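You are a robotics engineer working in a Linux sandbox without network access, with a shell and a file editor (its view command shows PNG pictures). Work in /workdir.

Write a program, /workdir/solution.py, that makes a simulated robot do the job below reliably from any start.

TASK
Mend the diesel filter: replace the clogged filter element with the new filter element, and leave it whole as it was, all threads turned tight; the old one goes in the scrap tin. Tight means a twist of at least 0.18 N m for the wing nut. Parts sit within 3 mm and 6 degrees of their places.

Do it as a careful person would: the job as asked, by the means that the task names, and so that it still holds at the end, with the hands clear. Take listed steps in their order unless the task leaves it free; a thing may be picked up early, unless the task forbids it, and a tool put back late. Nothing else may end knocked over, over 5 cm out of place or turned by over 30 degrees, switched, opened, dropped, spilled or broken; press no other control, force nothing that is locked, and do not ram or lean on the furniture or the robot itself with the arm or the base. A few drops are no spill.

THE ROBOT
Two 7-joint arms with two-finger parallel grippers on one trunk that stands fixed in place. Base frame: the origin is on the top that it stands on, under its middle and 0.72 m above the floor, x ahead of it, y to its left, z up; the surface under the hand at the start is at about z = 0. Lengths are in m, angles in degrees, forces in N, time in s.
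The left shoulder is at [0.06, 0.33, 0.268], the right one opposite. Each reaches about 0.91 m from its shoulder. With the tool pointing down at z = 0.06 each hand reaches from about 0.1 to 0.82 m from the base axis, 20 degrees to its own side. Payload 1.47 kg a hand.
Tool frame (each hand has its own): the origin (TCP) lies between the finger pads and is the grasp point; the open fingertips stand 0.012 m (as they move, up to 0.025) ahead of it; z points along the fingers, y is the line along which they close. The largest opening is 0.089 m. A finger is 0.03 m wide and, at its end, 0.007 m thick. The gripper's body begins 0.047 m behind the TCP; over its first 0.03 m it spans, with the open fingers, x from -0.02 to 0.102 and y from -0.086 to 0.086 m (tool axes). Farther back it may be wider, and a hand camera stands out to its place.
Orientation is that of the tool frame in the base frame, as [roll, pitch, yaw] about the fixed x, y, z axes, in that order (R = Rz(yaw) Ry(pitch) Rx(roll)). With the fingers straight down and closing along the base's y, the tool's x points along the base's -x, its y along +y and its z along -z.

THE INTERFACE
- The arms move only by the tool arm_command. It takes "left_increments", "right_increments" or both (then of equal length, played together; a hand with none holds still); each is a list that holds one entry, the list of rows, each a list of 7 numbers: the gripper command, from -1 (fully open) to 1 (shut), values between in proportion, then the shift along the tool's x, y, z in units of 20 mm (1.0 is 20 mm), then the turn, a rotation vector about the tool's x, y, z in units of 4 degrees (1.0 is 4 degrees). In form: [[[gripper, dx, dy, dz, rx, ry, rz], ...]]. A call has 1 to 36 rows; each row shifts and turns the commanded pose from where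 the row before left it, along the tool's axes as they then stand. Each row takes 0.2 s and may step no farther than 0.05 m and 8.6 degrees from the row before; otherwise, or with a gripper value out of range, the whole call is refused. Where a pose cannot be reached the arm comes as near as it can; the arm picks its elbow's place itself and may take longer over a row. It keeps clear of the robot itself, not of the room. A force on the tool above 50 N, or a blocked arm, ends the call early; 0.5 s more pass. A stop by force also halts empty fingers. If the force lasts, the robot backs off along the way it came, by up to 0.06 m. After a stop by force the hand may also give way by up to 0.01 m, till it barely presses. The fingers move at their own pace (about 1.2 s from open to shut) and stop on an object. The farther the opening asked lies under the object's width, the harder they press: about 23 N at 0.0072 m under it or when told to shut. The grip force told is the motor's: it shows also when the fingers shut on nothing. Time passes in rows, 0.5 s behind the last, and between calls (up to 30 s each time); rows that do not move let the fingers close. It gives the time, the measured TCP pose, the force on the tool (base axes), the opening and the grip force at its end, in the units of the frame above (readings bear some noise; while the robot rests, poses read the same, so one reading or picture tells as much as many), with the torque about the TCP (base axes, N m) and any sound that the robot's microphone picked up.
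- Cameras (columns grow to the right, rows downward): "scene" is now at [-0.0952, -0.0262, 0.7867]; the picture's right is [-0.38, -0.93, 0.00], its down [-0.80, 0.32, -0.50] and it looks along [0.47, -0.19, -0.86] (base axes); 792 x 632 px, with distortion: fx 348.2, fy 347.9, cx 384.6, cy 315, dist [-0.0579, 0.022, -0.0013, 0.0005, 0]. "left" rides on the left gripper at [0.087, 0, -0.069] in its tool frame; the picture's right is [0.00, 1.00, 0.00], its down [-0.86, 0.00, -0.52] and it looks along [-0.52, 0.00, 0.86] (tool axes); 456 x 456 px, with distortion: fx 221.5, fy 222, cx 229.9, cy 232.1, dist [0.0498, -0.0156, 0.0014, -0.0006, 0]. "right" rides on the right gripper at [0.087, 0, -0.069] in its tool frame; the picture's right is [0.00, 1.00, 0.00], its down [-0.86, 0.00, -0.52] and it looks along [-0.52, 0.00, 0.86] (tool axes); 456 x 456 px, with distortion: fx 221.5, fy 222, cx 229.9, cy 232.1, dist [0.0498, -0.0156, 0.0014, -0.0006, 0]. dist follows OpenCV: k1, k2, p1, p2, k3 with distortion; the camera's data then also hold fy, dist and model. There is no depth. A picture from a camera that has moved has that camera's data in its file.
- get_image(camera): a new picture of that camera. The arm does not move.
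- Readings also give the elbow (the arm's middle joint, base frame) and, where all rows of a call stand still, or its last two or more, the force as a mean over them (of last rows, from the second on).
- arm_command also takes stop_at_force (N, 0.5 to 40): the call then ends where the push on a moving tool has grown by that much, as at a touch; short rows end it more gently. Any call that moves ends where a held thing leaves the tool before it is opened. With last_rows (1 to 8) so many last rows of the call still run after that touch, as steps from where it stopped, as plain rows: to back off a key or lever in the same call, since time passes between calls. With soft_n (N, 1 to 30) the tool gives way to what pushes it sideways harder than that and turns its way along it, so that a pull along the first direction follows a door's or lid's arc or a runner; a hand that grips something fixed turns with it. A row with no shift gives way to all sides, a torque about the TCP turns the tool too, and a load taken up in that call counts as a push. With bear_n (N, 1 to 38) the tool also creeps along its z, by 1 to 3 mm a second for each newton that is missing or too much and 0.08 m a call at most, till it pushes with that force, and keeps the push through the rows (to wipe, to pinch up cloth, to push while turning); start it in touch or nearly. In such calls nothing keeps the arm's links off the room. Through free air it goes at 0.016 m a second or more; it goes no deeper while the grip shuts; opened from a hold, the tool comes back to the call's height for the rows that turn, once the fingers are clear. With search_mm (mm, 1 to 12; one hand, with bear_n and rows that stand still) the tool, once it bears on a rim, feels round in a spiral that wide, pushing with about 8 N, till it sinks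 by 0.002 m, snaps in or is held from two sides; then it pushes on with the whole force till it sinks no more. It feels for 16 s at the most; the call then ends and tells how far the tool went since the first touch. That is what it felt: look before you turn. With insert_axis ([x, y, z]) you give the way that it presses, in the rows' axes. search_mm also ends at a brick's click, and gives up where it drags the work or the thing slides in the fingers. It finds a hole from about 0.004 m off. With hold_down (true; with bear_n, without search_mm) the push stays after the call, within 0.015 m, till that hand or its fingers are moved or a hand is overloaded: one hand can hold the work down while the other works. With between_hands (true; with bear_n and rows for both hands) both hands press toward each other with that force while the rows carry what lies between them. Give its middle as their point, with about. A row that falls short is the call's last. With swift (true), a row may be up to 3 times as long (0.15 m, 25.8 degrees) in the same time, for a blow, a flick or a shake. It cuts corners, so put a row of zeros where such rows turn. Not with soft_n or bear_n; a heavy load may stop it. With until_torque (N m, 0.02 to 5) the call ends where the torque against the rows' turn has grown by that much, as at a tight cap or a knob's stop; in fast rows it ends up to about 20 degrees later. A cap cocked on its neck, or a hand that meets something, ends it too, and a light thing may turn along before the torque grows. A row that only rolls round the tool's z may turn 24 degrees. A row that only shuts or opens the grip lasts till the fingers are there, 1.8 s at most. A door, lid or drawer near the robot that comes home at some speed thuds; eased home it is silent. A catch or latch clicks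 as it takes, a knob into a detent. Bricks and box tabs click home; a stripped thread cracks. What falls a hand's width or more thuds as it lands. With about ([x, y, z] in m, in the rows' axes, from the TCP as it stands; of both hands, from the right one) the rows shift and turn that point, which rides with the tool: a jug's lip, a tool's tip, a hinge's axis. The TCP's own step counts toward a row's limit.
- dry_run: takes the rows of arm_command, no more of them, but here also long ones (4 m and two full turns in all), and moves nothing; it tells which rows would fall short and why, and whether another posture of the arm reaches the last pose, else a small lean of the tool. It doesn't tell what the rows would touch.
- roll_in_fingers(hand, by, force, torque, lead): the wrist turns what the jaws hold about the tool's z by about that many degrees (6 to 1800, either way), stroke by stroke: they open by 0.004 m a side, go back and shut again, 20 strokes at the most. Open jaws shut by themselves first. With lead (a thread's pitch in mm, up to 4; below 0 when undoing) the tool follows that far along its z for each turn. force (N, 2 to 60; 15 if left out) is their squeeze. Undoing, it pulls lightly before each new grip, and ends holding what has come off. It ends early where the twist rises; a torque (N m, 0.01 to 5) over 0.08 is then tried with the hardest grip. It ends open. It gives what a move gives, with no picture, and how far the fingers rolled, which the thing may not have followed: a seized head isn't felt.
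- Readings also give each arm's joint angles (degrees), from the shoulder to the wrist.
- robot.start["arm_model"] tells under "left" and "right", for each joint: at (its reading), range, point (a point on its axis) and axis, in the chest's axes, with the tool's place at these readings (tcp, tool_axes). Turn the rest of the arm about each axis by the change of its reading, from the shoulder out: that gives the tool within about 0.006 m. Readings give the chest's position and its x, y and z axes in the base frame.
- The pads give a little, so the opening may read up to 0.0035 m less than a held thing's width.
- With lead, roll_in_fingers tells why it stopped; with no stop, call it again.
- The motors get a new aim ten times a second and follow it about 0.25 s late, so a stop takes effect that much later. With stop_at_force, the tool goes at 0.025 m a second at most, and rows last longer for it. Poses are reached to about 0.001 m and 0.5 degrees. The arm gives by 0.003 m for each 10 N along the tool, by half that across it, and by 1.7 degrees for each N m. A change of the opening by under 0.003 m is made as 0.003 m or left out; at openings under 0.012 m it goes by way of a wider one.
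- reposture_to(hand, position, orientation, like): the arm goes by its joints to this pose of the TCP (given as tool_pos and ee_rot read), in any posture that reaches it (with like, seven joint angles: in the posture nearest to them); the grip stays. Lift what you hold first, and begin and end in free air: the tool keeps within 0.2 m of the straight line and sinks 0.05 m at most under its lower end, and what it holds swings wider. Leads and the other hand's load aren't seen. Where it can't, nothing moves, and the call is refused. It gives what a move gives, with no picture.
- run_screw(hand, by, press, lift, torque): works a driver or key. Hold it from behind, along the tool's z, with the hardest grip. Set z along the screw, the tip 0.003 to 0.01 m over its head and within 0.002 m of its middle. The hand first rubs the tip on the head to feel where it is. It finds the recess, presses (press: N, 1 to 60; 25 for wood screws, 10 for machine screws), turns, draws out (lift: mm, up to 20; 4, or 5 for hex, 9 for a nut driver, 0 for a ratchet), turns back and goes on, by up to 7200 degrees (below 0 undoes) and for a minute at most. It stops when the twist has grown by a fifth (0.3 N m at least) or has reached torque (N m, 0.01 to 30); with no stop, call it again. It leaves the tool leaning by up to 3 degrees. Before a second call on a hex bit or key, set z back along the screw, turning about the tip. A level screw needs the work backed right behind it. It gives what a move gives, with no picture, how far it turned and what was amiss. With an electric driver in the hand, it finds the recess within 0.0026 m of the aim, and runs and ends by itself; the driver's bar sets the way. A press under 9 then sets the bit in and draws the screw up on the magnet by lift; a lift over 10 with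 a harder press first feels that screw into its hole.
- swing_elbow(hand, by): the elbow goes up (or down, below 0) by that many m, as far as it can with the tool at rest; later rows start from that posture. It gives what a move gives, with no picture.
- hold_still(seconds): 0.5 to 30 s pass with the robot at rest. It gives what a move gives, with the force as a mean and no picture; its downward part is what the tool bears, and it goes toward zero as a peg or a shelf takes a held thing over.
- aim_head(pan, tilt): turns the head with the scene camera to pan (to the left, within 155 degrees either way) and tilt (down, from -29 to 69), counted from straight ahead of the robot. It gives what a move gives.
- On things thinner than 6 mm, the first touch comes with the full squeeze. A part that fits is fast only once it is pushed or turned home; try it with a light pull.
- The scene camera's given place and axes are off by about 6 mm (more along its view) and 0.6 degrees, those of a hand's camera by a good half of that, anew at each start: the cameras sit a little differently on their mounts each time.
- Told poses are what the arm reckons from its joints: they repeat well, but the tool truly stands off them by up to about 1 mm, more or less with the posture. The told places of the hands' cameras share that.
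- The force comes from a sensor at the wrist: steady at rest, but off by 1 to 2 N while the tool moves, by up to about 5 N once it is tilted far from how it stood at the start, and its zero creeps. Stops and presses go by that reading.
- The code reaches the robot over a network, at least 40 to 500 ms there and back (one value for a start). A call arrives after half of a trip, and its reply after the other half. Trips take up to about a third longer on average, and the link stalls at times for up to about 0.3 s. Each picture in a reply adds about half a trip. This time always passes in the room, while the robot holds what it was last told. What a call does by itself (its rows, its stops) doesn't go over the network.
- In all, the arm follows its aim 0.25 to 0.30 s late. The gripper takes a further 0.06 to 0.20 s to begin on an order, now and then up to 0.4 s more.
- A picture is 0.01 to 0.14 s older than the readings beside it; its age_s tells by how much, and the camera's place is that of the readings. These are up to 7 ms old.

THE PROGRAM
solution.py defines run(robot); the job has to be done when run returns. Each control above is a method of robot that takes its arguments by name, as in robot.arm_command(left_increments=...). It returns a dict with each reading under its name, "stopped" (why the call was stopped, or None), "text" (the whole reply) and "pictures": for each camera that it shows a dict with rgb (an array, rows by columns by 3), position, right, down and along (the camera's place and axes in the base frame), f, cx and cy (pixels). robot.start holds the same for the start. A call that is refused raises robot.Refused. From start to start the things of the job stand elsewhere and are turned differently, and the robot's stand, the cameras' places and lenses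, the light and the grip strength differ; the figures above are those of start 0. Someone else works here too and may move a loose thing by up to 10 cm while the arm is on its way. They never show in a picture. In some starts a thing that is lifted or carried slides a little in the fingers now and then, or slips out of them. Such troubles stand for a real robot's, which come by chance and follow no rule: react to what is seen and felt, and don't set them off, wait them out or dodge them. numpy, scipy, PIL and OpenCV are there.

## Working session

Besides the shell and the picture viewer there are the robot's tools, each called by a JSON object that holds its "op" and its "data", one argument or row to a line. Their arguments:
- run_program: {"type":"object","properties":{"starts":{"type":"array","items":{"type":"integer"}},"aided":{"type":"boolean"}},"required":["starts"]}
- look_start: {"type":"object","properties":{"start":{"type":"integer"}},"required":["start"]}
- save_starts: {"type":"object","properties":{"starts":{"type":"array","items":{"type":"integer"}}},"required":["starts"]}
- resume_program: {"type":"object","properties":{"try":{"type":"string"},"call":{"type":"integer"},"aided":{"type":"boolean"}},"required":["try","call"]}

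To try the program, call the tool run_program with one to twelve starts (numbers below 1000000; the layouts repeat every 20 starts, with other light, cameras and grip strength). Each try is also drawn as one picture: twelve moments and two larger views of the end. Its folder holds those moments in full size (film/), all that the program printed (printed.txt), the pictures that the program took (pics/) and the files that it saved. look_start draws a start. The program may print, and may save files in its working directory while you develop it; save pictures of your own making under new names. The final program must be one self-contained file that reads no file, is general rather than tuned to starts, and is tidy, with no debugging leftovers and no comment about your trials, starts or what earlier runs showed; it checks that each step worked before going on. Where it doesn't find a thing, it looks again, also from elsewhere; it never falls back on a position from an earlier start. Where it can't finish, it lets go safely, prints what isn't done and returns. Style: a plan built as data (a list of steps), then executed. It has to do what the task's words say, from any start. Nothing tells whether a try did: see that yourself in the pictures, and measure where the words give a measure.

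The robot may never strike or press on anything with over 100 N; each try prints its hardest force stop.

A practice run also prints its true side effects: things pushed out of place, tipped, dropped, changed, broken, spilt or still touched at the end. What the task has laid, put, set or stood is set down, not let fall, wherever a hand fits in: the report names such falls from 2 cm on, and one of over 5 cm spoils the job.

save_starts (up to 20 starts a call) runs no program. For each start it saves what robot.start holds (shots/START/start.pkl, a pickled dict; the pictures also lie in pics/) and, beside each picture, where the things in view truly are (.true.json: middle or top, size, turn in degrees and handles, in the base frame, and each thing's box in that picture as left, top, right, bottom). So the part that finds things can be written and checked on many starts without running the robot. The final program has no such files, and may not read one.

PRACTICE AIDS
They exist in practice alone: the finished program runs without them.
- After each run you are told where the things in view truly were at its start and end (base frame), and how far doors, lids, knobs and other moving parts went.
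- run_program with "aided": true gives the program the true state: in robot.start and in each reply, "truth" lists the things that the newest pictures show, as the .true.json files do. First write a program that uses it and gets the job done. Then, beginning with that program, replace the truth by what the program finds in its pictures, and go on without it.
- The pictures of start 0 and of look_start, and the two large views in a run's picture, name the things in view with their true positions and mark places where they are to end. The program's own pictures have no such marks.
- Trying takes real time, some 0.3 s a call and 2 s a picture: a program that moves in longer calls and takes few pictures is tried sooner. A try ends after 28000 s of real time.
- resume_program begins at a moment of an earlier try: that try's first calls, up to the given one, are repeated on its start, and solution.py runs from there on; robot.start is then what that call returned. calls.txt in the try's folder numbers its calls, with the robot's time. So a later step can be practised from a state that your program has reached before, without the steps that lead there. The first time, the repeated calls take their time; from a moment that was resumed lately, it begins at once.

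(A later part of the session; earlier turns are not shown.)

```bash
cd /workdir && cat src/20_vision.py
```

```text
# ---------------------------------------------------------------- vision

# Each material's colour (a, b of CIELAB) at these lightnesses.
LIGHTNESS = (5, 15, 30, 45, 60, 75, 88, 97)
MATERIALS = {
    'steel': [(0, 0), (1, 2), (2, 3), (2, 3), (1, 1), (1, 1), (1, 0), (0, 0)],
    'copper': [(15, 9), (21, 20), (27, 30), (31, 36), (28, 41), (17, 40), (5, 31), (-2, 13)],
    'brass': [(4, 6), (8, 19), (8, 31), (7, 38), (5, 44), (0, 47), (-3, 40), (-7, 24)],
    'paint': [(17, 7), (30, 20), (39, 28), (44, 28), (37, 22), (24, 14), (12, 8), (6, 5)],
    'paper': [(6, 7), (11, 20), (14, 34), (18, 44), (17, 53), (12, 58), (4, 55), (-4, 40)],
    'soot': [(1, 2), (2, 7), (3, 9), (4, 11), (3, 10), (2, 9), (2, 7), (0, 4)],
    'wood': [(3, 6), (7, 14), (8, 18), (9, 22), (9, 25), (8, 25), (6, 20), (2, 10)],
    'stone': [(1, 2), (2, 5), (2, 6), (3, 7), (3, 8), (3, 8), (2, 5), (1, 2)],
}
WOOD_RGB = np.array([160, 127, 93])

# A finger's thickness (second column) by the distance behind its tip.
FINGER = np.array([(0, 7), (18, 7), (19, 13), (41, 13), (43, 18), (49, 20), (62, 32), (68, 48)]) * MM


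def fingertip(opening):
    """How far the fingertips stand ahead of the grasp point."""
    return float(np.interp(opening, [0.03, 0.04, 0.05, 0.06, 0.075, 0.089], [0.025, 0.024, 0.0228, 0.021, 0.017, 0.012]))


@dataclass
class Thing:
    shape: Shape
    pose: Pose

    @property
    def middle(self):
        return self.pose.outward(self.shape.middle)

    @cached_property
    def points(self):
        return self.pose.outward(self.shape.hull)

    def distance(self, points):
        return self.shape.distance(self.pose.inward(points))

    def carried(self, motion):
        return Thing(self.shape, motion @ self.pose)

    def nudged(self, step):
        """Shifted by step[:3] and turned about its middle by step[3:]."""
        pivot = Pose(self.shape.middle)
        return Thing(self.shape, (self.pose @ pivot).nudged(np.asarray(step, float)) @ pivot.inverse())


def centred(shape, middle, axes):
    return Thing(shape, Pose(middle - axes @ shape.middle, axes))


class Mount:
    """What is known of a hand's camera beyond what its pictures tell."""

    def __init__(self):
        self.offset = Pose()        # its true frame in its told frame
        self.bias = np.zeros(3)     # how far its told places stand off the told places of the tool
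        self.seat = None            # its told frame in the tool's frame
        self.gain = np.ones(3)      # takes out its colour cast


class View:
    """A picture from a hand's camera, with the pose and the opening of that hand."""

    def __init__(self, picture, mount, tool, opening):
        left, _, right = np.linalg.svd(np.array([picture[k] for k in ('right', 'down', 'along')], float).T)
        self.told, self.told_tool = Pose(picture['position'], left @ right), tool
        self.mount, self.opening, self.rgb = mount, opening, np.asarray(picture['rgb'])
        self.lens = np.array([[picture['f'], 0, picture['cx']], [0, picture['fy'], picture['cy']], [0, 0, 1]], float)
        self.distortion = np.array(picture['dist'], float)
        self.size = np.array(self.rgb.shape[1::-1])
        self.tints = {}

    def refresh(self):
        """Forgets what was worked out with an earlier state of the mount."""
        self.tints = {}
        for name in ('lab', 'hand', 'grain'):
            vars(self).pop(name, None)

    @property
    def camera(self):
        return Pose(-self.mount.bias) @ self.told @ self.mount.offset

    @property
    def tool(self):
        """The tool's pose; the camera's told place is steadier than the tool's own reading."""
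        return Pose(-self.mount.bias) @ self.told @ self.mount.seat.inverse() if self.mount.seat else self.told_tool

    def project(self, points):
        local, (k1, k2, p1, p2, k3) = self.camera.inward(points), self.distortion
        flat = local[..., :2] / np.maximum(local[..., 2:], 1e-3)
        r2 = np.minimum(flat[..., :1] ** 2 + flat[..., 1:] ** 2, 2.5)
        swell = 1 + r2 * (k1 + r2 * (k2 + r2 * k3)) + 2 * (p2 * flat[..., :1] + p1 * flat[..., 1:])
        return (flat * swell + r2 * [p2, p1]) * self.lens.diagonal()[:2] + self.lens[:2, 2]

    def meet(self, pixel, z):
        """Where the ray through the pixel reaches the height z."""
        x, y = cv2.undistortPoints(np.array([[pixel]], float), self.lens, self.distortion).ravel()
        ray = self.camera.axes @ [x, y, 1]
        return self.camera.origin + ray * (z - self.camera.origin[2]) / min(ray[2], -1e-3)

    @cached_property
    def lab(self):
        balanced = np.clip(self.rgb * self.mount.gain / 255, 0, 1).astype(np.float32)
        return cv2.cvtColor(cv2.GaussianBlur(balanced, (0, 0), 0.6), cv2.COLOR_RGB2Lab)

    @cached_property
    def hand(self):
        """1 where the picture shows a finger, 2 where it shows the gripper's body or is at its border."""
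        mask, tip, gap = np.zeros(self.size[::-1], np.uint8), fingertip(self.opening), self.opening / 2
        for side in (1, -1):
            for pair in zip(FINGER, FINGER[1:]):
                corners = [(x, side * y, tip - back + 0.5 * MM) for back, thickness in pair
                           for x in (-0.015, 0.015) for y in (gap - 0.5 * MM, gap + thickness + MM)]
                outline = np.rint(self.project(self.tool.outward(np.array(corners)))).astype(np.int32)
                cv2.fillConvexPoly(mask, cv2.convexHull(outline), 1)
        mask[round(0.84 * self.size[1]):] = mask[:3] = mask[:, :3] = mask[:, -3:] = 2
        return mask

    @cached_property
    def grain(self):
        """For each pixel, how plain an edge runs there (size) and across which direction (half the angle)."""
        dx, dy = (cv2.Scharr(self.lab, -1, *order) / 32 for order in ((1, 0), (0, 1)))
        tensor = np.dstack([np.sum(dx * dx - dy * dy, -1), np.sum(2 * dx * dy, -1)])
        size = length(tensor)
        around = cv2.GaussianBlur(np.sqrt(size), (0, 0), 2.5) ** 2
        tensor *= ((self.hand == 0) / (size + 0.7 * around + 3))[..., None]
        return cv2.GaussianBlur(tensor.astype(np.float32), (0, 0), 0.9).view(np.complex64)[..., 0]

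    def likeness(self, material):
        light, colour = self.lab[..., 0], self.lab[..., 1:]
        usual = np.dstack([np.interp(light, LIGHTNESS, channel) for channel in np.transpose(MATERIALS[material])])
        return np.exp(-0.5 * (length(colour - usual) / (4 + 0.14 * length(usual))) ** 2)

    def tint(self, materials):
        """For each pixel, from -1 to 1, how much more it looks like one of the materials than like the bench."""
        if materials not in self.tints:
            own, bench = (np.max([self.likeness(m) for m in group], 0) for group in (materials, ('wood', 'stone')))
            dark = np.clip((38 - self.lab[..., 0]) / 16, 0, 1) if 'soot' in materials else 0
            self.tints[materials] = ((own - bench * (1 - dark) - 0.3 * (1 - own)) * (self.hand == 0)).astype(np.float32)
        return self.tints[materials]

    def clear(self, things):
        """1 where the picture shows neither the hand nor one of the things."""
        mask = (self.hand == 0).astype(np.uint8)
        for thing in things:
            for piece in thing.shape.pieces:
                points = thing.points[np.abs(piece.distance(thing.shape.hull)) < MM]
                cv2.fillConvexPoly(mask, cv2.convexHull(np.rint(self.project(points)).astype(np.int32)), 0)
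        return cv2.erode(mask, np.ones((5, 5), np.uint8))

    def sample(self, image, pixels):
        column, row = np.moveaxis(np.clip(np.rint(pixels).astype(int), 0, self.size - 1), -1, 0)
        return image[row, column]

    def shows(self, points, things=(), steps=24):
        """Whether each point is in the picture, and not behind the hand or one of the things."""
        cover = self.sample(self.hand, self.project(points))
        between = np.abs(self.tool.inward(points)[:, 1]) < self.opening / 2 - 1.5 * MM
        seen, eye = (cover == 0) | (cover == 1) & between, self.camera.origin
        for thing in things:
            seen[seen] = ~thing.shape.hides(thing.pose.inward(points[seen]), thing.pose.inward(eye), steps)
        return seen

    def trace(self, thing, others=(), steps=48):
        """The thing's edges that should show: their middles and spans in its own frame."""
        middles, spans = thing.shape.edges(thing.pose.inward(self.camera.origin))
        seen = self.shows(thing.pose.outward(middles), (thing, *others), steps)
        return middles[seen], spans[seen]

    def draw(self, pose, middles, spans):
        """Strokes as the picture should show them: their pixels, unit normals and lengths."""
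        first, last = self.project(pose.outward(np.array([middles - spans / 2, middles + spans / 2])))
        along = last - first
        return (first + last) / 2, unit(along)[:, ::-1] * [1, -1], np.minimum(length(along), 6)

    def probe(self, pixels, normals, spread):
        """Looks across each stroke for an edge: how far off it lies, and how plain it is (0 to 1)."""
        if not len(pixels):
            return np.zeros(0), np.zeros(0)
        across = np.arange(-np.ceil(2.5 * spread) - 1, np.ceil(2.5 * spread) + 1.25, 0.5)
        line = pixels[:, None] + across[:, None] * normals[:, None]
        along = (normals[:, ::-1] * [1, -1])[:, None]
        left, middle, right = (cv2.remap(self.lab, (line + side * along).astype(np.float32), None, cv2.INTER_CUBIC)
                               for side in (-1, 0, 1))
        colours = (left + middle + right) / 3
        slope = length(colours[:, 2:] - colours[:, :-2])
        drift = length(right - left)[:, 2:-2] / 2
        before, peak, after = slope[:, :-2], slope[:, 1:-1], slope[:, 2:]
        plain = peak ** 2 / (peak ** 2 + 2.0 ** 2 + 3 * drift ** 2) * ((peak >= before) & (peak > after))
        offsets = across[2:-2] + 0.25 * (after - before) / np.maximum(2 * peak - before - after, 1e-6) * (plain > 0)
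        best = np.argmax(plain * peak ** 0.3 * np.exp(-0.5 * (offsets / spread) ** 2), axis=1)[:, None]
        return np.take_along_axis(offsets, best, 1)[:, 0], np.take_along_axis(plain, best, 1)[:, 0]

    def pull(self, points, normals):
        """How many pixels each point moves along its normal for each metre that it moves in the base frame."""
        camera = self.camera
        local = camera.inward(points)
        inward = -np.sum(normals * local[:, :2], -1) / local[:, 2]
        return (np.c_[normals, inward] * self.lens[0, 0] / local[:, 2:]) @ camera.axes.T

    def sweep(self, image, anchors, offsets, weights):
        """For each anchor pixel, the weighted sum of the image at the offsets from it."""
        anchors, offsets = (np.rint(p).astype(int) @ [1, self.size[0]] for p in (anchors, offsets))
        return (np.take(image, anchors[:, None] + offsets, mode='clip') @ weights.astype(image.dtype)).real

    def match(self, anchors, offsets, normals, lengths):
        """How well the picture's edges agree with strokes that are laid at the offsets from each anchor."""
        return self.sweep(self.grain, anchors, offsets, lengths * (normals[:, 0] - 1j * normals[:, 1]) ** 2)

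    def slip(self, drawings, radius):
        """The shift of the drawn strokes, within the radius, that fits the picture best."""
        pixels, normals, lengths = (np.concatenate(column) for column in zip(*drawings))
        shifts = lattice(*[np.arange(-radius, radius + 1)] * 2)
        return shifts[np.argmax(self.match(shifts, pixels, normals, lengths) - 0.002 * lengths.sum() * length(shifts))]


def adjust(things, slacks, views, others=(), mount=None, spreads=(2.5, 2, 1.5, 1.2, 1, 0.8), slip=0):
    """Moves the things onto the edges in the views, and with them the camera's mount, if it is given.

    A slack holds the doubt in a thing's pose: m along and radians about the base axes.
    With slip, the drawing may at first be off by that many pixels in each view.
    """
    things = list(things)
    firmness = 1 / np.square(np.concatenate([*slacks, [0.005] * 3 + [0.01] * 3]))
    total = np.zeros(len(firmness))
    for number, spread in enumerate(spreads):
        if number % 3 == 0:
            traces = [[view.trace(t, [o for o in (*things, *others) if o is not t]) for t in things] for view in views]
        normal, drive = np.diag(firmness), -firmness * total
        for view, strokes in zip(views, traces):
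            camera = view.camera
            drawings = [view.draw(thing.pose, *own) for thing, own in zip(things, strokes)]
            shift = view.slip(drawings, slip) if slip and number < 2 else np.zeros(2)
            for index, (pixels, normals, lengths) in enumerate(drawings):
                offsets, plain = view.probe(pixels + shift, normals, spread)
                weights = lengths / 6 * plain / (spread ** 2 + 2 * offsets ** 2)
                points = things[index].pose.outward(strokes[index][0])
                pulls, rows = view.pull(points, normals), np.zeros((len(points), len(total)))
                rows[:, 6 * index:6 * index + 6] = np.c_[pulls, np.cross(points - things[index].middle, pulls)]
                if mount:
                    rows[:, -6:] = -np.c_[pulls @ camera.axes, np.cross(points - camera.origin, pulls) @ camera.axes]
                normal += rows.T @ (rows * weights[:, None])
                drive += rows.T @ ((offsets + normals @ shift) * weights)
        step = np.linalg.solve(normal, drive)
        total += step
        things = [thing.nudged(own) for thing, own in zip(things, step.reshape(-1, 6))]
        if mount:
            mount.offset = mount.offset @ Pose().nudged(step[-6:])
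    return things


@dataclass
class Sighting:
    """A thing as it was fitted to some views, and how well they bear it out."""
    thing: Thing
    edges: float     # the share of its edges that show where they should
    colour: float    # the mean tint of its faces
    extent: float    # the length of those edges, in pixels

    @property
    def score(self):
        return (self.edges + 0.25 * self.colour - 0.3) * np.sqrt(self.extent)


def judge(thing, materials, views, others=()):
    found, extent, tints = 0.0, 1e-6, [0.0]
    skin, normals = thing.pose.outward(thing.shape.skin), thing.shape.normals @ thing.pose.axes.T
    for view in views:
        pixels, across, lengths = view.draw(thing.pose, *view.trace(thing, others))
        offsets, plain = view.probe(pixels, across, 1.0)
        found, extent = found + np.sum(lengths * plain * np.exp(-0.5 * (offsets / 0.9) ** 2)), extent + lengths.sum()
        facing = skin[np.sum(normals * unit(view.camera.origin - skin), -1) > 0.3]
        tints += list(view.sample(view.tint(materials), view.project(facing[view.shows(facing, (thing, *others))])))
    return Sighting(thing, found / extent, float(np.mean(tints)), extent)


def scan(shape, materials, views, spots, attitudes, floors, keep=6):
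    """Tries the shape at all spots, in all attitudes, resting on each floor; gives the best few that differ."""
    side = 0.27 * min(view.camera.origin[2] for view in views)
    count = np.ceil(np.ptp(spots, axis=0) / side + 1e-6)
    cells = np.floor((spots - spots.min(0)) * count / (np.ptp(spots, axis=0) + 1e-6))
    tiles = np.unique(cells @ [1, count[0]], return_inverse=True)[1]
    found = []
    for axes in attitudes:
        rest = -np.min((shape.hull - shape.middle) @ axes[2])
        for tile in range(tiles.max() + 1):
            middles = np.vstack([np.c_[spots[tiles == tile], np.full(np.sum(tiles == tile), z + rest)] for z in floors])
            thing = centred(shape, middles.mean(0), axes)
            skin, normals = thing.pose.outward(shape.skin), shape.normals @ axes.T
            total, extent = np.zeros(len(middles)), 1e-6
            for view in views:
                anchors, anchor = view.project(middles), view.project(thing.middle)
                if np.any(np.abs(anchor / view.size - [0.5, 0.4]) > 0.5):
                    continue
                eye = thing.pose.inward(view.camera.origin)
                strokes = np.array(shape.edges(eye))
                strokes = strokes[:, ::1 + strokes.shape[1] // 250]
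                pixels, across, lengths = view.draw(thing.pose, *strokes[:, ~shape.hides(strokes[0], eye, 10)])
                facing = skin[np.sum(normals * unit(view.camera.origin - skin), -1) > 0.3]
                facing = view.project(facing[::1 + len(facing) // 30]) - anchor
                total += view.match(anchors, pixels - anchor, across, lengths)
                total += view.sweep(view.tint(materials), anchors, facing, np.full(len(facing), 0.25 * lengths.sum() / max(len(facing), 1)))
                extent += lengths.sum()
            best = np.argmax(total)
            found.append((total[best] / np.sqrt(extent) - 0.1 * np.sqrt(extent), centred(shape, middles[best], axes)))
    chosen = []
    for _, thing in sorted(found, key=lambda entry: -entry[0]):
        if len(chosen) < keep and all(apart(thing, other) > 0.3 * shape.reach for other in chosen):
            chosen.append(thing)
    return chosen


def settle(starts, materials, views, others, slack=(0.01,) * 3 + (0.4,) * 3, rounds=2):
    """Fits each of the starting things to the views; then shakes the best fit, to get it out of a false rest."""
    def fit(thing):
        return judge(adjust([thing], [slack], views, others, spreads=(4, 3.5, 3, 2.5, 2, 1.5, 1.2, 1, 0.8))[0],
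                     materials, views, others)

    best = max(map(fit, starts), key=lambda sighting: sighting.score)
    shakes = np.diag(np.minimum(slack, [0.004] * 3 + [0.2] * 3))
    for _ in range(rounds):
        tried = [fit(best.thing.nudged(step)) for step in (*shakes, *-shakes) if length(step * [1, 1, 1, .02, .02, .02]) > 2 * MM]
        before, best = best, max([best, *tried], key=lambda sighting: sighting.score)
        if best.score < before.score + 0.5:
            break
    return best


def apart(thing, other):
    """How far the first thing's surface strays from that of the second."""
    return float(np.max(np.abs(other.distance(thing.points[::3]))))


def leads(shape, materials, views, known, height, earlier=None):
    """Places worth a closer look, best first: they show the materials and differ from the earlier views, if any.

    `known` are the things whose places are known; `earlier` holds views from the same poses and what was known then.
    """
    cell = 2 * MM
    xs, ys = np.arange(-0.05, 0.85, cell), np.arange(-0.6, 0.6, cell)
    points = np.c_[lattice(xs, ys), np.full(len(xs) * len(ys), height)].reshape(len(xs), len(ys), 3)
    total, count = np.zeros(points.shape[:2], np.float32), np.zeros(points.shape[:2], np.float32)
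    for number, view in enumerate(views):
        pixels = view.project(points).astype(np.float32)
        clear = cv2.remap(view.clear(known), pixels, None, cv2.INTER_NEAREST)
        evidence = cv2.remap(view.tint(materials), pixels, None, cv2.INTER_LINEAR)
        if earlier:
            past, past_pixels = earlier[0][number], earlier[0][number].project(points).astype(np.float32)
            both = clear * cv2.remap(past.clear(earlier[1]), past_pixels, None, cv2.INTER_NEAREST)
            now, then = cv2.remap(view.lab, pixels, None, cv2.INTER_LINEAR), cv2.remap(past.lab, past_pixels, None, cv2.INTER_LINEAR)
            change = now - then
            drift = cv2.medianBlur(np.clip(change * both[..., None] * 2 + 128, 0, 255).astype(np.uint8), 61) / 2 - 64
            changed = np.clip((length((change - drift) * [0.6, 1, 1]) - 4) / 7, 0, 1)
            evidence = np.where(both, changed * (0.6 + 0.5 * evidence), 0.3 * evidence)
        total += clear * np.maximum(evidence, 0)
        count += clear
    size = 0.4 * shape.reach / cell
    heat = cv2.GaussianBlur(total, (0, 0), size) / (cv2.GaussianBlur(count, (0, 0), size) + 0.5)
    peaks = (heat == cv2.dilate(heat, np.ones((25, 25), np.uint8))) & (heat > 0.04)
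    return points[peaks][np.argsort(-heat[peaks])], np.sort(heat[peaks])[::-1]


def calibrate(mount, views, things, slacks):
    """Finds how the camera sits on its hand, from views of upright things all round; gives their poses too."""
    rows = np.vstack([np.c_[view.told_tool.axes, np.eye(3)[:, :2]] for view in views])
    gaps = np.concatenate([view.told.origin - view.told_tool.origin for view in views])
    fitted = np.linalg.lstsq(rows, gaps, rcond=None)[0]
    turns = Rotation.from_matrix([view.told_tool.axes.T @ view.told.axes for view in views])
    mount.seat, mount.bias = Pose(fitted[:3], turns.mean().as_matrix()), at(fitted[3:], 0)
    things = adjust(things, slacks, views, mount=mount, spreads=(2.5, 2.5, 2), slip=14)
    return adjust(things, slacks, views, mount=mount, spreads=(2, 1.5, 1.2, 1, 0.8, 0.8))


def board_spots(board, margin, spacing):
    """A grid of points on top of the board that keeps the margin from its edges."""
    halves = BOARD.hull.max(0)[:2] - margin
    axes = [np.linspace(-half, half, round(2 * half / spacing) + 1) for half in halves]
    return board.pose.outward(lattice(*axes, [BOARD.height]))


def balance(mount, views, board, things):
    """Finds the camera's colour cast from the bare wood of the board."""
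    points = board_spots(board, margin=0.015, spacing=0.02)
    colours = np.vstack([view.sample(view.rgb, view.project(points[view.shows(points, things)])) for view in views])
    gain = WOOD_RGB / np.median(colours, axis=0)
    mount.gain = gain / gain[1]
```

```bash
cd /workdir && cat src/40_bench.py
```

```text
# ---------------------------------------------------------------- the things and the room between them

def ways_up(step, most):
    """Attitudes of a round thing, about so many degrees apart, up to the given tilt."""
    found = []
    for tilt in np.arange(0, most + 1, step):
        span = 180 if tilt == most else 360
        yaws = np.linspace(0, span, max(1, round(span * np.sin(np.radians(tilt)) / step)), endpoint=False)
        found += [turn('ZY', [yaw, tilt]) for yaw in yaws]
    return found


NUT_TILTS = [(x, 0) for x in range(-150, 181, 30)] + [(0, y) for y in (-55, -28, 28, 55)]


@dataclass(frozen=True)
class Kind:
    """How a thing looks and how it is handled; heights count from its foot."""
    title: str
    shape: Shape
    materials: tuple
    attitudes: list            # the ways in which it may lie
    seat: float = 0.0          # how far over the foot of the filter body it sits
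    hold: float = 0.0          # the height of the grasp point when it is taken upright
    mouth: float = 0.0         # the height at which its hole begins to fit the stud closely
    waists: tuple = ()         # the heights at which it can be pinched when it lies
    rights: float = 20.0       # the tilt from which it rocks upright by itself
    period: float = 30.0       # the turn about its axis from one way to grip it to the next
    either_end: bool = False   # whether it is the same upside down


def element(title, materials):
    return Kind(title, ELEMENT, materials, ways_up(18, 90), 0.020, 0.075, waists=(0.013, 0.035, 0.057), either_end=True)


KINDS = {
    'nut': Kind('wing nut', NUT, ('steel',), [turn('ZXY', [yaw, *tilt]) for yaw in range(0, 180, 20) for tilt in NUT_TILTS],
                0.130, 0.038, waists=(0.014,), rights=30, period=180),
    'washer': Kind('copper washer', WASHER, ('copper',), ways_up(22.5, 90), 0.125, 0.0257, waists=(0.0025,), rights=60,
                   either_end=True),
    'cover': Kind('filter cover', COVER, ('paint',), ways_up(22.5, 180), 0.0555, 0.084, 0.050, waists=(0.03,), rights=25),
    'plate': Kind('pressure plate', PLATE, ('brass',), ways_up(22.5, 180), 0.090, 0.029, waists=(0.0015,), rights=70),
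    'old': element('clogged filter element', ('soot',)),
    'new': element('new filter element', ('paper', 'steel')),
    'tin': Kind('scrap tin', TIN, ('steel',), [turn('z', yaw) for yaw in range(0, 180, 12)]),
    'body': Kind('filter body', BODY, ('steel',), [turn('z', yaw) for yaw in range(0, 180, 5)]),
}

UPRIGHT = 8                 # a thing tilted less than this stands
ON_ITS_SIDE = 97            # the tilt at which a thing that was upside down is laid on the way to standing
YAW_RANGE = (-265, 30)      # what the right wrist turns through
GRAZE = 3 * MM              # heights are known so much better than places
AMPLE = 12 * MM             # more room than this is no better


def windings(first, period):
    """The yaws within the wrist's range that lie a multiple of the period from the first."""
    low, high = YAW_RANGE
    return np.arange(low + (first - low) % period, high + 1e-6, period)


def thickness(thing, pose):
    """The opening at which the fingers of a tool at that pose meet the thing."""
    x, y, z = pose.inward(thing.points).T
    return 2 * float(np.abs(y[(np.abs(x) < 0.015) & (z < 0.0242)]).max(initial=0))


def footprint(load, lean):
    """The point under the middle of a load, from the grasp point at yaw 0 and that lean, and its radius round it."""
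    points = Stance(np.zeros(3), 0, lean).pose.outward(load.points)
    foot = at((points.min(0) + points.max(0)) / 2, points[:, 2].min())
    return foot, length((points - foot)[:, :2]).max()


class Bench:
    """What is known of the things on the bench, and where that leaves room for the hand."""

    def __init__(self):
        self.board, self.things = None, {}

    def others(self, *names):
        return [thing for name, thing in self.things.items() if name not in names]

    def seat(self, name):
        """The part as it sits in the whole filter."""
        return Thing(KINDS[name].shape, self.things['body'].pose @ Pose(KINDS[name].seat * UP))

    @property
    def stud_top(self):
        return self.things['body'].pose.outward(BODY.height * UP)

    def on_stud(self, name):
        pose = self.things[name].pose
        return length((pose.origin - self.stud_top)[:2]) < 6 * MM and pose.tilt < 2 * UPRIGHT

    def note(self, name, thing):
        """Notes where a thing is; what is on the stud goes along with the filter body."""
        if name == 'body':
            motion = thing.pose @ self.things[name].pose.inverse()
            self.things.update({part: old.carried(motion) for part, old in self.things.items() if self.on_stud(part)})
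        self.things[name] = thing

    def stands(self, name):
        """Whether the thing stands upright on the board or beside it."""
        thing = self.things[name]
        inside = 'tin' in self.things and self.in_tin(thing)
        return thing.pose.tilt < UPRIGHT and thing.pose.origin[2] < BOARD.height + 2 * MM and not inside

    def levelled(self, name, thing):
        """A nearly upright thing, made quite so and set on the floor that it is near."""
        floors = np.array([0, BOARD.height, BOARD.height + 0.012, self.seat(name).pose.origin[2]])
        z = thing.middle[2] - thing.shape.middle[2]
        floor = floors[np.argmin(np.abs(floors - z))]
        return Thing(thing.shape, Pose(at(thing.middle, floor if abs(floor - z) < 2.5 * MM else z),
                                       turn('z', heading(thing.pose.axes[:, 0]))))

    def in_tin(self, thing):
        return bool(np.all(np.abs(self.things['tin'].pose.inward(thing.middle)) < [0.04, 0.035, 0.05]))

    @staticmethod
    def room(clouds, things, ample=AMPLE):
        """For each cloud of points, its least distance from the things."""
        points = clouds.reshape(-1, 3)
        gaps = np.full(len(points), ample)
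        for thing in things:
            near = np.flatnonzero(length(points - thing.middle) < thing.shape.reach + ample)
            gaps[near] = np.minimum(gaps[near], thing.distance(points[near]))
        return gaps.reshape(clouds.shape[:-1]).min(-1)

    def drawback(self, stance, positions, things):
        """What speaks against the stance at each of the positions, in mm of room; infinite where the hand doesn't fit.

        Nothing is known of what stands round the board, so the hand had better be high where it is far out.
        """
        clouds = outline(stance.but(position=GRAZE * UP)) + positions[:, None]
        room, lowest = self.room(clouds, things), clouds[:, clouds[0, :, 2] < clouds[0, :, 2].min() + 0.02]
        ground = np.minimum(self.room(lowest, [self.board]), lowest[..., 2].min(-1))
        beyond = self.board.distance(clouds[:, ::7] * [1, 1, 0] + 0.007 * UP)
        exposed = np.mean((beyond > 0) * np.maximum(0.06 + beyond - clouds[:, ::7, 2], 0), -1)
        return np.where((room > 1.5 * MM) & (ground > GRAZE), (0.3 * exposed - room) / MM, np.inf)

    def plain_grips(self, name):
        """The ways to take a standing part from above, each with its drawback."""
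        kind, thing = KINDS[name], self.things[name]
        position = thing.pose.outward(kind.hold * UP)
        yaws = windings(heading(thing.pose.axes[:, 0]) if kind.period > 90 else 0, kind.period)
        width = thickness(thing, Stance(position, yaws[0]).pose)
        if self.on_stud(name):
            return [(0, Stance(position, yaws[yaws < 10].max(), 0, width + 0.016))]
        grips = [(penalty, Stance(position, yaw, 0, width + slack)) for yaw in yaws for slack, penalty in ((0.016, 0), (0.008, 5))]
        return [(penalty + self.drawback(grip, position[None], self.others(name))[0], grip) for penalty, grip in grips]

    def pinches(self, name, leans):
        """The ways to take a part across a level diameter, however it lies, each with its drawback."""
        kind, thing, found = KINDS[name], self.things[name], []
        axis = thing.pose.axes[:, 2]
        yaws = (windings(heading(axis), 180) if length(axis[:2]) > np.sin(np.radians(UPRIGHT)) else
                windings(heading(thing.pose.axes[:, 1]), kind.period))
        contacts = lattice([-0.008, 0, 0.008], [0], [0.004, 0.009, 0.014, 0.019])
        for yaw, lean, waist in lattice(yaws, leans, kind.waists):
            stance = Stance(thing.pose.outward(waist * UP), yaw, lean)
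            width = thickness(thing, stance.pose)
            stance = stance.but(opening=min(width + 0.016, FULLY_OPEN))
            positions = stance.pose.outward(-contacts)
            costs = (self.drawback(stance, positions, self.others(name)) + (lean / 25) ** 2 + 60 * abs(waist - kind.shape.middle[2])
                     + 0.2 * length(contacts - 0.008 * UP) / MM + np.where(contacts[:, 2] < fingertip(width) - 0.004, 0, np.inf))
            found += [(cost, stance.but(position=position)) for cost, position in zip(costs, positions) if np.isfinite(cost)]
        return found

    def turnings(self, name):
        """The ways to bring a part nearer to standing in the clear: drawback, grip, and the lean at which to let go."""
        kind, thing, found = KINDS[name], self.things[name], []
        leans = np.arange(-50, 86, 5)
        ups = np.array([Stance(UP, 0, lean).pose.axes[2] for lean in leans]).T
        for cost, grip in self.pinches(name, range(-40, 81, 10)):
            load = thing.carried(grip.pose.inverse())
            cosines = load.pose.axes[:, 2] @ ups
            tilts = np.degrees(np.arccos(np.clip(np.abs(cosines) if kind.either_end else cosines, -1, 1)))
            clear = np.min(hand_hull(round(thickness(load, Pose()) / MM)) @ ups, 0) - np.min(load.points @ ups, 0)
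            costs = np.where(tilts <= kind.rights, 0.5 * tilts, 60 + np.abs(tilts - ON_ITS_SIDE)) + (leans / 25) ** 2
            best = np.argmin(np.where(clear > 0.5 * MM, costs, np.inf))
            if clear[best] > 0.5 * MM:
                found.append((cost + costs[best], grip, leans[best]))
        return found

    def landings(self, load, stance, spots, drawbacks, yaws, things):
        """Stances with that lean and opening that stand the load (in the tool's frame) on one of the spots."""
        foot, found = footprint(load, stance.lean)[0], []
        for yaw in yaws if len(spots) else ():
            positions = spots - turn('z', yaw) @ foot
            costs = drawbacks + self.drawback(stance.but(yaw=yaw), positions, things) + 0.005 * abs(yaw - stance.yaw)
            for _ in range(3):
                best = np.argmin(costs)
                found.append((costs[best], stance.but(position=positions[best], yaw=yaw)))
                costs[length(spots - spots[best]) < 0.06] = np.inf
        return found

    def on_board(self, name, load, stance):
        """The ways to stand the part on a free spot of the board, each with its drawback."""
        things, radius = self.others(name), footprint(load, stance.lean)[1]
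        if 'tin' in self.things:
            things.append(Thing(ELEMENT, self.things['tin'].pose))
        spots = board_spots(self.board, radius + 0.01, 0.014)
        free = self.room(spots[:, None] + np.outer(np.arange(0.001, 0.07, 0.006), UP), things, radius + 0.03) - radius
        drawbacks = 20 * length((spots - self.stud_top)[:, :2]) - 0.4 * free / MM
        return self.landings(load, stance, spots[free > 5 * MM], drawbacks[free > 5 * MM], windings(0, 45), things)

    def into_tin(self, name, load, stance):
        """The ways to stand the part in the middle of the tin, each with its drawback."""
        tin = self.things['tin'].pose
        yaws = windings(heading(tin.axes[:, 0]), 45)
        return self.landings(load, stance, tin.outward(3 * MM * UP)[None], 0, yaws, self.others(name))


def best_first(options):
    """The options that have a finite drawback, without it, in its order."""
    return [option[1:] if len(option) > 2 else option[1]
            for option in sorted(options, key=lambda option: option[0]) if np.isfinite(option[0])]
```

```bash
cd /workdir && sed -n 1,330p src/50_job.py
```

```text
# ---------------------------------------------------------------- the job

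STACK = ('old', 'plate', 'cover', 'washer', 'nut')      # as the filter is found, from the bottom up
TALLEST = BOARD.height + BODY.height + NUT.height       # nothing on the board can stand higher
PITCH = 1.5 * MM
TIGHT = 0.25                                            # N m; the filter body itself turns at not much more

# Slacks: the doubt in a pose, in m along and radians about the base axes.
LEVEL = np.array([0.004, 0.004, 0.0001, 0.001, 0.001, 0.15])
ROUGH = np.array([0.02, 0.02, 0.0004, 0.001, 0.001, 0.1])
HELD = np.array([0.003, 0.0005, 0.001, 0.005, 0.05, 0.02])
SEATED = np.array([0.001, 0.001, 0.004, 0.03, 0.03, 0.02])

# Shares of a thing's edges that have to show: where it is expected, and where it is sought.
CONFIRMED, FOUND = 0.32, 0.5

# Where the hand looks from: x, y, z and yaw. First in the base frame, then from the board's middle.
LOOKOUTS = ((0.38, 0.05, 0.38, 0), (0.33, -0.05, 0.38, -90), (0.27, 0.05, 0.38, -180), (0.5, -0.2, 0.38, 0), (0.4, 0.2, 0.38, -30))
STATIONS = ((0.2, 0, 0.38, 0), (0.02, 0, 0.38, 0), (0, -0.125, 0.38, -90), (-0.06, 0, 0.38, -180))
FAR_STATIONS = ((0.1, 0.15, 0.36, -230), (-0.1, -0.2, 0.36, -150), (0.1, -0.3, 0.36, -60), (0.2, 0.12, 0.36, 20))
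# The views round the filter: yaw, lean, height, and how far back from the stud.
ROUND = ((-180, 0, 0.3, 0), (-180, 0, 0.2, 0), (-90, 0, 0.2, 0), (0, 0, 0.3, 0), (0, -25, 0.215, 0.03), (0, 0, 0.2, 0))
OUT_OF_THE_WAY = Stance(np.array([0.25, 0.52, 0.42]), 0)

# The heights at which a loose thing may rest: on the bench, and on the filter.
LOW_FLOORS, HIGH_FLOORS = (0, 0.005, 0.01, 0.015, 0.021, 0.027), (0.105, 0.115, 0.125, 0.133, 0.14, 0.147, 0.153)

# Where a hole is sought (mm) if it isn't found at the first try; a held part is less sure along x.
FEELING = np.array([(0, 0), (1.1, 0), (-1.1, 0), (0, 1), (0, -1), (2.2, 0), (-2.2, 0), (1.1, 1), (-1.1, -1)]) * MM


def upright(shape, spot, z, yaw=0.0):
    return Thing(shape, Pose(at(spot, z), turn('z', yaw)))


class Job:
    """The steps of the plan, and the skills that they are made of. The right hand does the work."""

    def __init__(self, robot):
        self.robot, self.hand, self.left, self.bench = robot, Hand(robot, 'right'), Hand(robot, 'left'), Bench()
        self.held = self.load = None    # the name of the part in the hand, and that part in the tool's frame
        self.width = 0.0                # the opening at which the jaws last closed on a part
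        self.tare = 0.0                 # the upward force that the empty hand reads
        self.home = None                # a stance over the board and the joint angles in it
        self.views = self.first = None  # the latest survey, while it holds; the first one and what was known then

    # -------- getting about

    def route(self, start, goal, load=None):
        """Up, across and down: the corners of a way that passes over everything."""
        top = max([0 if load else TALLEST] + [thing.points[:, 2].max() for thing in self.bench.others()])
        points = np.vstack([hand_hull(0), load.points]) if load else hand_hull(0)
        level = top + 0.015 - min(np.min(points @ start.but(lean=lean).pose.axes[2])
                                  for lean in np.linspace(start.lean, goal.lean, 5))
        return [start.at_height(max(level, start.position[2])), goal.at_height(max(level, goal.position[2])), goal]

    def travel(self, goal):
        for corner in self.route(self.hand.aim, goal.but(opening=0) if self.load else goal, self.load):
            if np.abs(np.hstack(corner) - np.hstack(self.hand.aim)).max() > 0.3 * MM:
                self.hand.move(corner, step=0.025 if self.load else 0.04)
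                self.check_load()

    def reachable(self, goals, start=None, load=None):
        """The first of the goals that the arm can get to, by way of the start if there is one."""
        lead = self.route(self.hand.aim, start) if start else []
        return next((goal for goal in goals[:16] if self.hand.reaches(lead + self.route(start or self.hand.aim, goal, load))), None)

    def go_home(self):
        """Goes up over the board, and into the usual posture if the arm has lost it."""
        (stance, joints), hand = self.home, self.hand
        stance = stance.but(opening=0) if self.load else stance
        with suppress(Trouble):
            hand.move(hand.aim.at_height(max(hand.aim.position[2], stance.position[2])))
        if hand.reaches([stance]):
            hand.move(stance)
        if np.abs(hand.read('joint angles') - joints).max() > 15:
            hand.reposture(stance, joints)

    # -------- looking

    def look_from(self, stance):
        self.travel(stance)
        return self.hand.look()

    def survey(self, stations):
        """Views of the bench from those stations that the arm reaches."""
        stances = [Stance(at(self.bench.board.middle, 0) + place, yaw) for *place, yaw in stations]
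        return [self.look_from(stance) for stance in stances if self.reachable([stance])]

    def find_filter(self):
        """Finds the filter by its painted cover, and the board under it."""
        self.left.move(OUT_OF_THE_WAY, step=0.04)
        bench, steel, lid = self.bench, KINDS['body'].materials, BOARD.height + KINDS['cover'].seat
        for *place, yaw in LOOKOUTS:
            views = [self.look_from(Stance(np.array(place), yaw))]
            for lead in leads(COVER, ('paint',), views, [], lid + 0.04)[0][:6]:
                covers = scan(COVER, ('paint',), views, patch(lead, 0.04, 0.003), [np.eye(3)], [lid], 2)
                cover = settle(covers, ('paint',), views, [], LEVEL, 0)
                bodies = scan(BODY, steel, views, patch(cover.thing.middle, 0.006, 0.003), KINDS['body'].attitudes, [BOARD.height], 2)
                body = settle(bodies, steel, views, [cover.thing], LEVEL, 0)
                if min(cover.edges, body.edges) > 0.45:
                    boards = [Thing(BOARD, body.thing.pose @ Pose((side * 0.075, 0, -BOARD.height))) for side in (1, -1)]
                    bench.board = settle(boards, ('wood',), views, [body.thing, cover.thing], ROUGH, 0).thing
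                    bench.things = {'body': body.thing}
                    bench.things.update({name: bench.seat(name) for name in STACK})
                    return
        raise Trouble('the filter is not to be seen')

    def recalibrate(self, views, names):
        """Fits the camera's mount, the board and these parts of the filter to the views; gives the parts."""
        bench = self.bench
        *parts, board = calibrate(self.hand.mount, views, [*map(bench.things.get, names), bench.board],
                                  [ROUGH] * len(names) + [ROUGH + [0, 0, 0.003, 0, 0, 0]])
        bench.board = upright(BOARD, board.middle, 0, heading(board.pose.axes[:, 0]))
        bench.note('body', bench.levelled('body', parts[0]))
        for view in (*self.views, *views):
            view.refresh()
        return parts

    def measure(self):
        """Surveys the bench and goes round the filter, to learn just where it stands and how the camera sits."""
        bench = self.bench
        self.travel(Stance(at(bench.board.middle, 0.35), -90))
        self.home, self.views = (self.hand.aim, self.hand.read('joint angles')), self.survey(STATIONS)
        balance(self.hand.mount, self.views, bench.board, bench.others())
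        self.recalibrate(self.views, ('body', 'cover'))
        close = [self.look_from(Stance(at(bench.stud_top, z) + turn('z', yaw)[:, 0] * back, yaw, lean)) for yaw, lean, z, back in ROUND]
        self.recalibrate(close, ('body', 'cover'))
        z = bench.seat('nut').pose.origin[2]
        bench.things['nut'], = scan(NUT, ('steel',), close, patch(bench.stud_top, 0.002, 0.001), KINDS['body'].attitudes, [z], 1)
        body, cover, nut = self.recalibrate(close, ('body', 'cover', 'nut'))
        if judge(body, ('steel',), close, [cover]).edges < 0.4:
            raise Trouble('the pictures of the filter do not agree')
        bench.things['nut'] = upright(NUT, bench.stud_top, z, heading(nut.pose.axes[:, 0]))
        self.first = self.views, dict(bench.things)

    def sighted(self, name, view, slack=LEVEL):
        """Whether the view shows the thing about where it is thought to be; notes just where."""
        others = self.bench.others(name) + ([self.load.carried(view.tool)] if self.load else [])
        sighting = settle([self.bench.things[name]], KINDS[name].materials, [view], others, slack, rounds=int(name != 'body'))
        if sighting.edges > CONFIRMED:
            self.bench.note(name, sighting.thing)
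        return sighting.edges > CONFIRMED

    def confirm(self, name, view, slack=LEVEL):
        if not self.sighted(name, view, slack):
            if name != 'body':
                del self.bench.things[name]
            else:
                self.inspect(name, self.bench.stud_top, [BOARD.height], 0.12)
            raise Trouble(f'the {KINDS[name].title} is not where it was')

    def inspect(self, name, place, floors=LOW_FLOORS, half=0.03):
        """Looks at a place from three sides; True if the thing is there, in whatever way it lies."""
        bench, kind, away = self.bench, KINDS[name], heading(self.bench.stud_top - place)
        for yaw in sorted(windings(0, 45), key=lambda yaw: abs(wrapped(yaw - away)) + 0.1 * abs(yaw - self.hand.aim.yaw)):
            stances = [Stance(at(place, 0.2 + 0.4 * max(floors) + (half - 0.03)) + turn('z', yaw) @ offset, yaw)
                       for offset in ((-0.03, 0.07, 0), (0.06, 0, 0), (-0.03, -0.07, 0))]
            if self.hand.reaches(self.route(self.hand.aim, stances[0], self.load) + stances[1:]):
                break
        else:
            return False
        views, others = [self.look_from(stance) for stance in stances], bench.others(name)
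        starts = scan(kind.shape, kind.materials, views, patch(place, half, 0.0025), kind.attitudes, floors)
        if name not in ('tin', 'body') and length((place - bench.stud_top)[:2]) < half:
            starts.append(bench.seat(name))
        sighting = settle(starts, kind.materials, views, others)
        thing = sighting.thing
        inside = thing.pose.outward(kind.shape.skin - 1.5 * MM * kind.shape.normals)
        if sighting.edges < FOUND or sighting.colour < -0.6 or np.mean(bench.room(inside[:, None], others) < 0) > 0.3:
            return False
        if kind.either_end and thing.pose.tilt > 90:
            thing = centred(kind.shape, thing.middle, thing.pose.axes @ turn('x', 180))
        if thing.pose.tilt < UPRIGHT:
            thing = adjust([bench.levelled(name, thing)], [LEVEL], views, others)[0]
        bench.note(name, thing)
        return True

    def places(self, name, views, earlier):
        """Where the views suggest that the thing may be, the likeliest first, with the floors to try there."""
        bench, kind = self.bench, KINDS[name]
        if name == 'tin':
            tins = scan(TIN, kind.materials, views, patch(bench.board.middle, 0.22, 0.005), kind.attitudes, (0, 0.008, 0.015), 3)
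            return [(tin.middle, LOW_FLOORS) for tin in tins]
        height, found = 0.008 + 0.45 * kind.shape.height, []
        if earlier:
            now, then = ([thing for key, thing in known.items() if key not in ('body', 'tin')] for known in (bench.things, earlier[1]))
            points, heats = leads(kind.shape, kind.materials, views, now, height, (earlier[0], then))
            found = [(point, LOW_FLOORS) for point in points[heats > 0.12][:3]]
            found.insert(int(np.sum(heats[:1] > 0.25)), (bench.stud_top, HIGH_FLOORS))
        points = leads(kind.shape, kind.materials[:1], views, bench.others(), height)[0]
        return found + [(point, LOW_FLOORS) for point in points[:3] if all(length(point - other) > 0.03 for other, _ in found)]

    def locate(self, name):
        """Seeks the thing all over the bench, unless its place is known."""
        if name in self.bench.things:
            return
        self.views = self.views or self.survey(STATIONS)
        comparable = self.views is not self.first[0] and len(self.views) == len(self.first[0])
        if not any(self.inspect(name, *place) for place in self.places(name, self.views, self.first if comparable else None)):
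            if not any(self.inspect(name, *place) for place in self.places(name, self.survey(FAR_STATIONS), None)):
                raise Trouble(f'the {KINDS[name].title} is not to be found')

    # -------- taking and putting

    def holds(self):
        """Whether the jaws are still on what they closed on; they get time to close again if they have given."""
        if abs(self.hand.opening - self.width) > 2 * MM or self.hand.read('finger_force') < 12:
            self.hand.rest(1.5)
        return abs(self.hand.opening - self.width) < 2.8 * MM

    def check_load(self):
        if self.load and not self.holds():
            raise Trouble(f'the {KINDS[self.held].title} has slipped out of the hand')

    def plain_grip(self, name):
        """The best way to take the part upright from above, if there is one."""
        if self.bench.things[name].pose.tilt < UPRIGHT or self.bench.on_stud(name):
            return self.reachable(best_first(self.bench.plain_grips(name)))

    def grasp(self, name, grip):
        """Closes the jaws on the part, after a look from just above it and another from between the fingers."""
        hand, bench = self.hand, self.bench
        planned, on_stud = bench.things[name], bench.on_stud(name)
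        top = max(planned.points[:, 2].max(), on_stud * bench.stud_top[2])
        view = self.look_from(grip.shifted((top + 0.012 - outline(grip)[:, 2].min()) * UP))
        if on_stud:
            self.confirm('body', view)
        self.confirm(name, view)
        seen = bench.things[name]
        motion = seen.pose @ planned.pose.inverse()
        position = bench.stud_top if on_stud else motion.outward(grip.position)
        grip = grip.but(position=at(position, grip.position[2]), yaw=grip.yaw + heading(motion.axes[:, 0]))
        hand.move(grip.at_height(hand.aim.position[2]))
        short = hand.feel_down(grip.position[2], 0.004, 5)
        if short > 0.2 * MM:
            hand.move(hand.aim.shifted(MM * UP))
        if short > 3 * MM or not on_stud and not (self.sighted(name, hand.look()) and apart(bench.things[name], seen) < 3 * MM):
            del bench.things[name]
            raise Trouble(f'the fingers did not get round the {KINDS[name].title}')
        bench.things[name], self.tare, self.views = seen, hand.read('force')[2], None
        hand.set_jaws(0)
        self.width = hand.opening
        if not 0.5 < self.width / thickness(seen, grip.pose) < 1.5:
            del bench.things[name]
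            raise Trouble(f'the jaws did not close on the {KINDS[name].title}')

    def lift(self, name):
        """Lifts the part that the jaws have closed on, till it is clear of the stud or of the ground."""
        hand, on_stud = self.hand, self.bench.on_stud(name)
        if on_stud and name == 'nut':
            self.unscrew()
        thing = self.bench.things.pop(name)
        load = thing.carried(hand.aim.pose.inverse())
        self.held, self.load = name, load.nudged([0, -load.middle[1], 0, 0, 0, 0])
        start, rise = hand.aim, 0.015 + on_stud * (self.bench.stud_top - thing.pose.origin)[2]
        if not hand.move(start.shifted(rise * UP), 0.005, stop_at_force=8):
            hand.feel_down(start.position[2], 0.005, 5)
            self.held = self.load = None
            raise Trouble(f'the {KINDS[name].title} is stuck')
        self.check_load()

    def let_go(self, thing):
        """Opens the jaws a little and draws them up off the load, which then stands as that thing."""
        hand = self.hand
        self.check_load()
        self.bench.things[self.held], self.held, self.load = thing, None, None
        hand.set_jaws(min(self.width + 0.012, FULLY_OPEN))
        hand.move(hand.aim.shifted((thing.points[:, 2].max() + 0.012 - outline(hand.aim)[:, 2].min()) * UP), 0.015)

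    def set_down(self, goal):
        """Sets the load down by touch."""
        self.travel(goal.shifted(0.02 * UP))
        for _ in range(2):
            above = self.hand.feel_down(goal.position[2] - 0.012, 0.0025, 2.5) - 0.012
            if above < 4 * MM:
                break
        if above > 0.014:
            raise Trouble(f'something is in the way of the {KINDS[self.held].title}')
        self.let_go(self.load.carried(goal.pose))

    def moves(self, name):
        """Pairs of a grip and a landing on the board that bring the part nearer to standing free, the best first."""
        bench, tried = self.bench, set()
        plain = self.plain_grip(name)
        for grip, lean in chain([(plain, 0)] if plain else [], best_first(bench.turnings(name)) if not plain else []):
            if (grip.yaw, grip.lean) not in tried and len(tried) < 40:
                tried.add((grip.yaw, grip.lean))
                if grip is plain or self.reachable([grip]):
                    load = bench.things[name].carried(grip.pose.inverse())
                    goal = self.reachable(best_first(bench.on_board(name, load, grip.but(lean=lean))), grip, load)
                    if goal:
                        yield grip, goal

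    def clear(self, name):
        """Brings the part to stand upright and free, where it can be taken from above."""
        for _ in range(5):
            self.locate(name)
            if self.bench.stands(name) and self.plain_grip(name):
                return
            grip, goal = next(self.moves(name), (None, None))
            if not grip:
                del self.bench.things[name]
                raise Trouble(f'there is no way to get at the {KINDS[name].title}')
            self.grasp(name, grip)
            self.lift(name)
            self.set_down(goal)
            if grip.lean or goal.lean:
                self.go_home()
            if grip.lean or goal.lean or not self.sighted(name, self.hand.look()):
                self.inspect(name, self.bench.things.pop(name).middle)
        raise Trouble(f'the {KINDS[name].title} will not stand')

    def take(self, name):
        """Takes the part upright from above."""
        self.locate(name)
        if not self.bench.on_stud(name):
            self.clear(name)
        grip = self.plain_grip(name)
        if not grip:
            raise Trouble(f'the {KINDS[name].title} is out of reach')
        self.grasp(name, grip)
        self.lift(name)

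    # -------- the wing nut

    def twist(self, yaw, swing=15, **guard):
        """Turns the nut till the hand is at that yaw, following the thread."""
```

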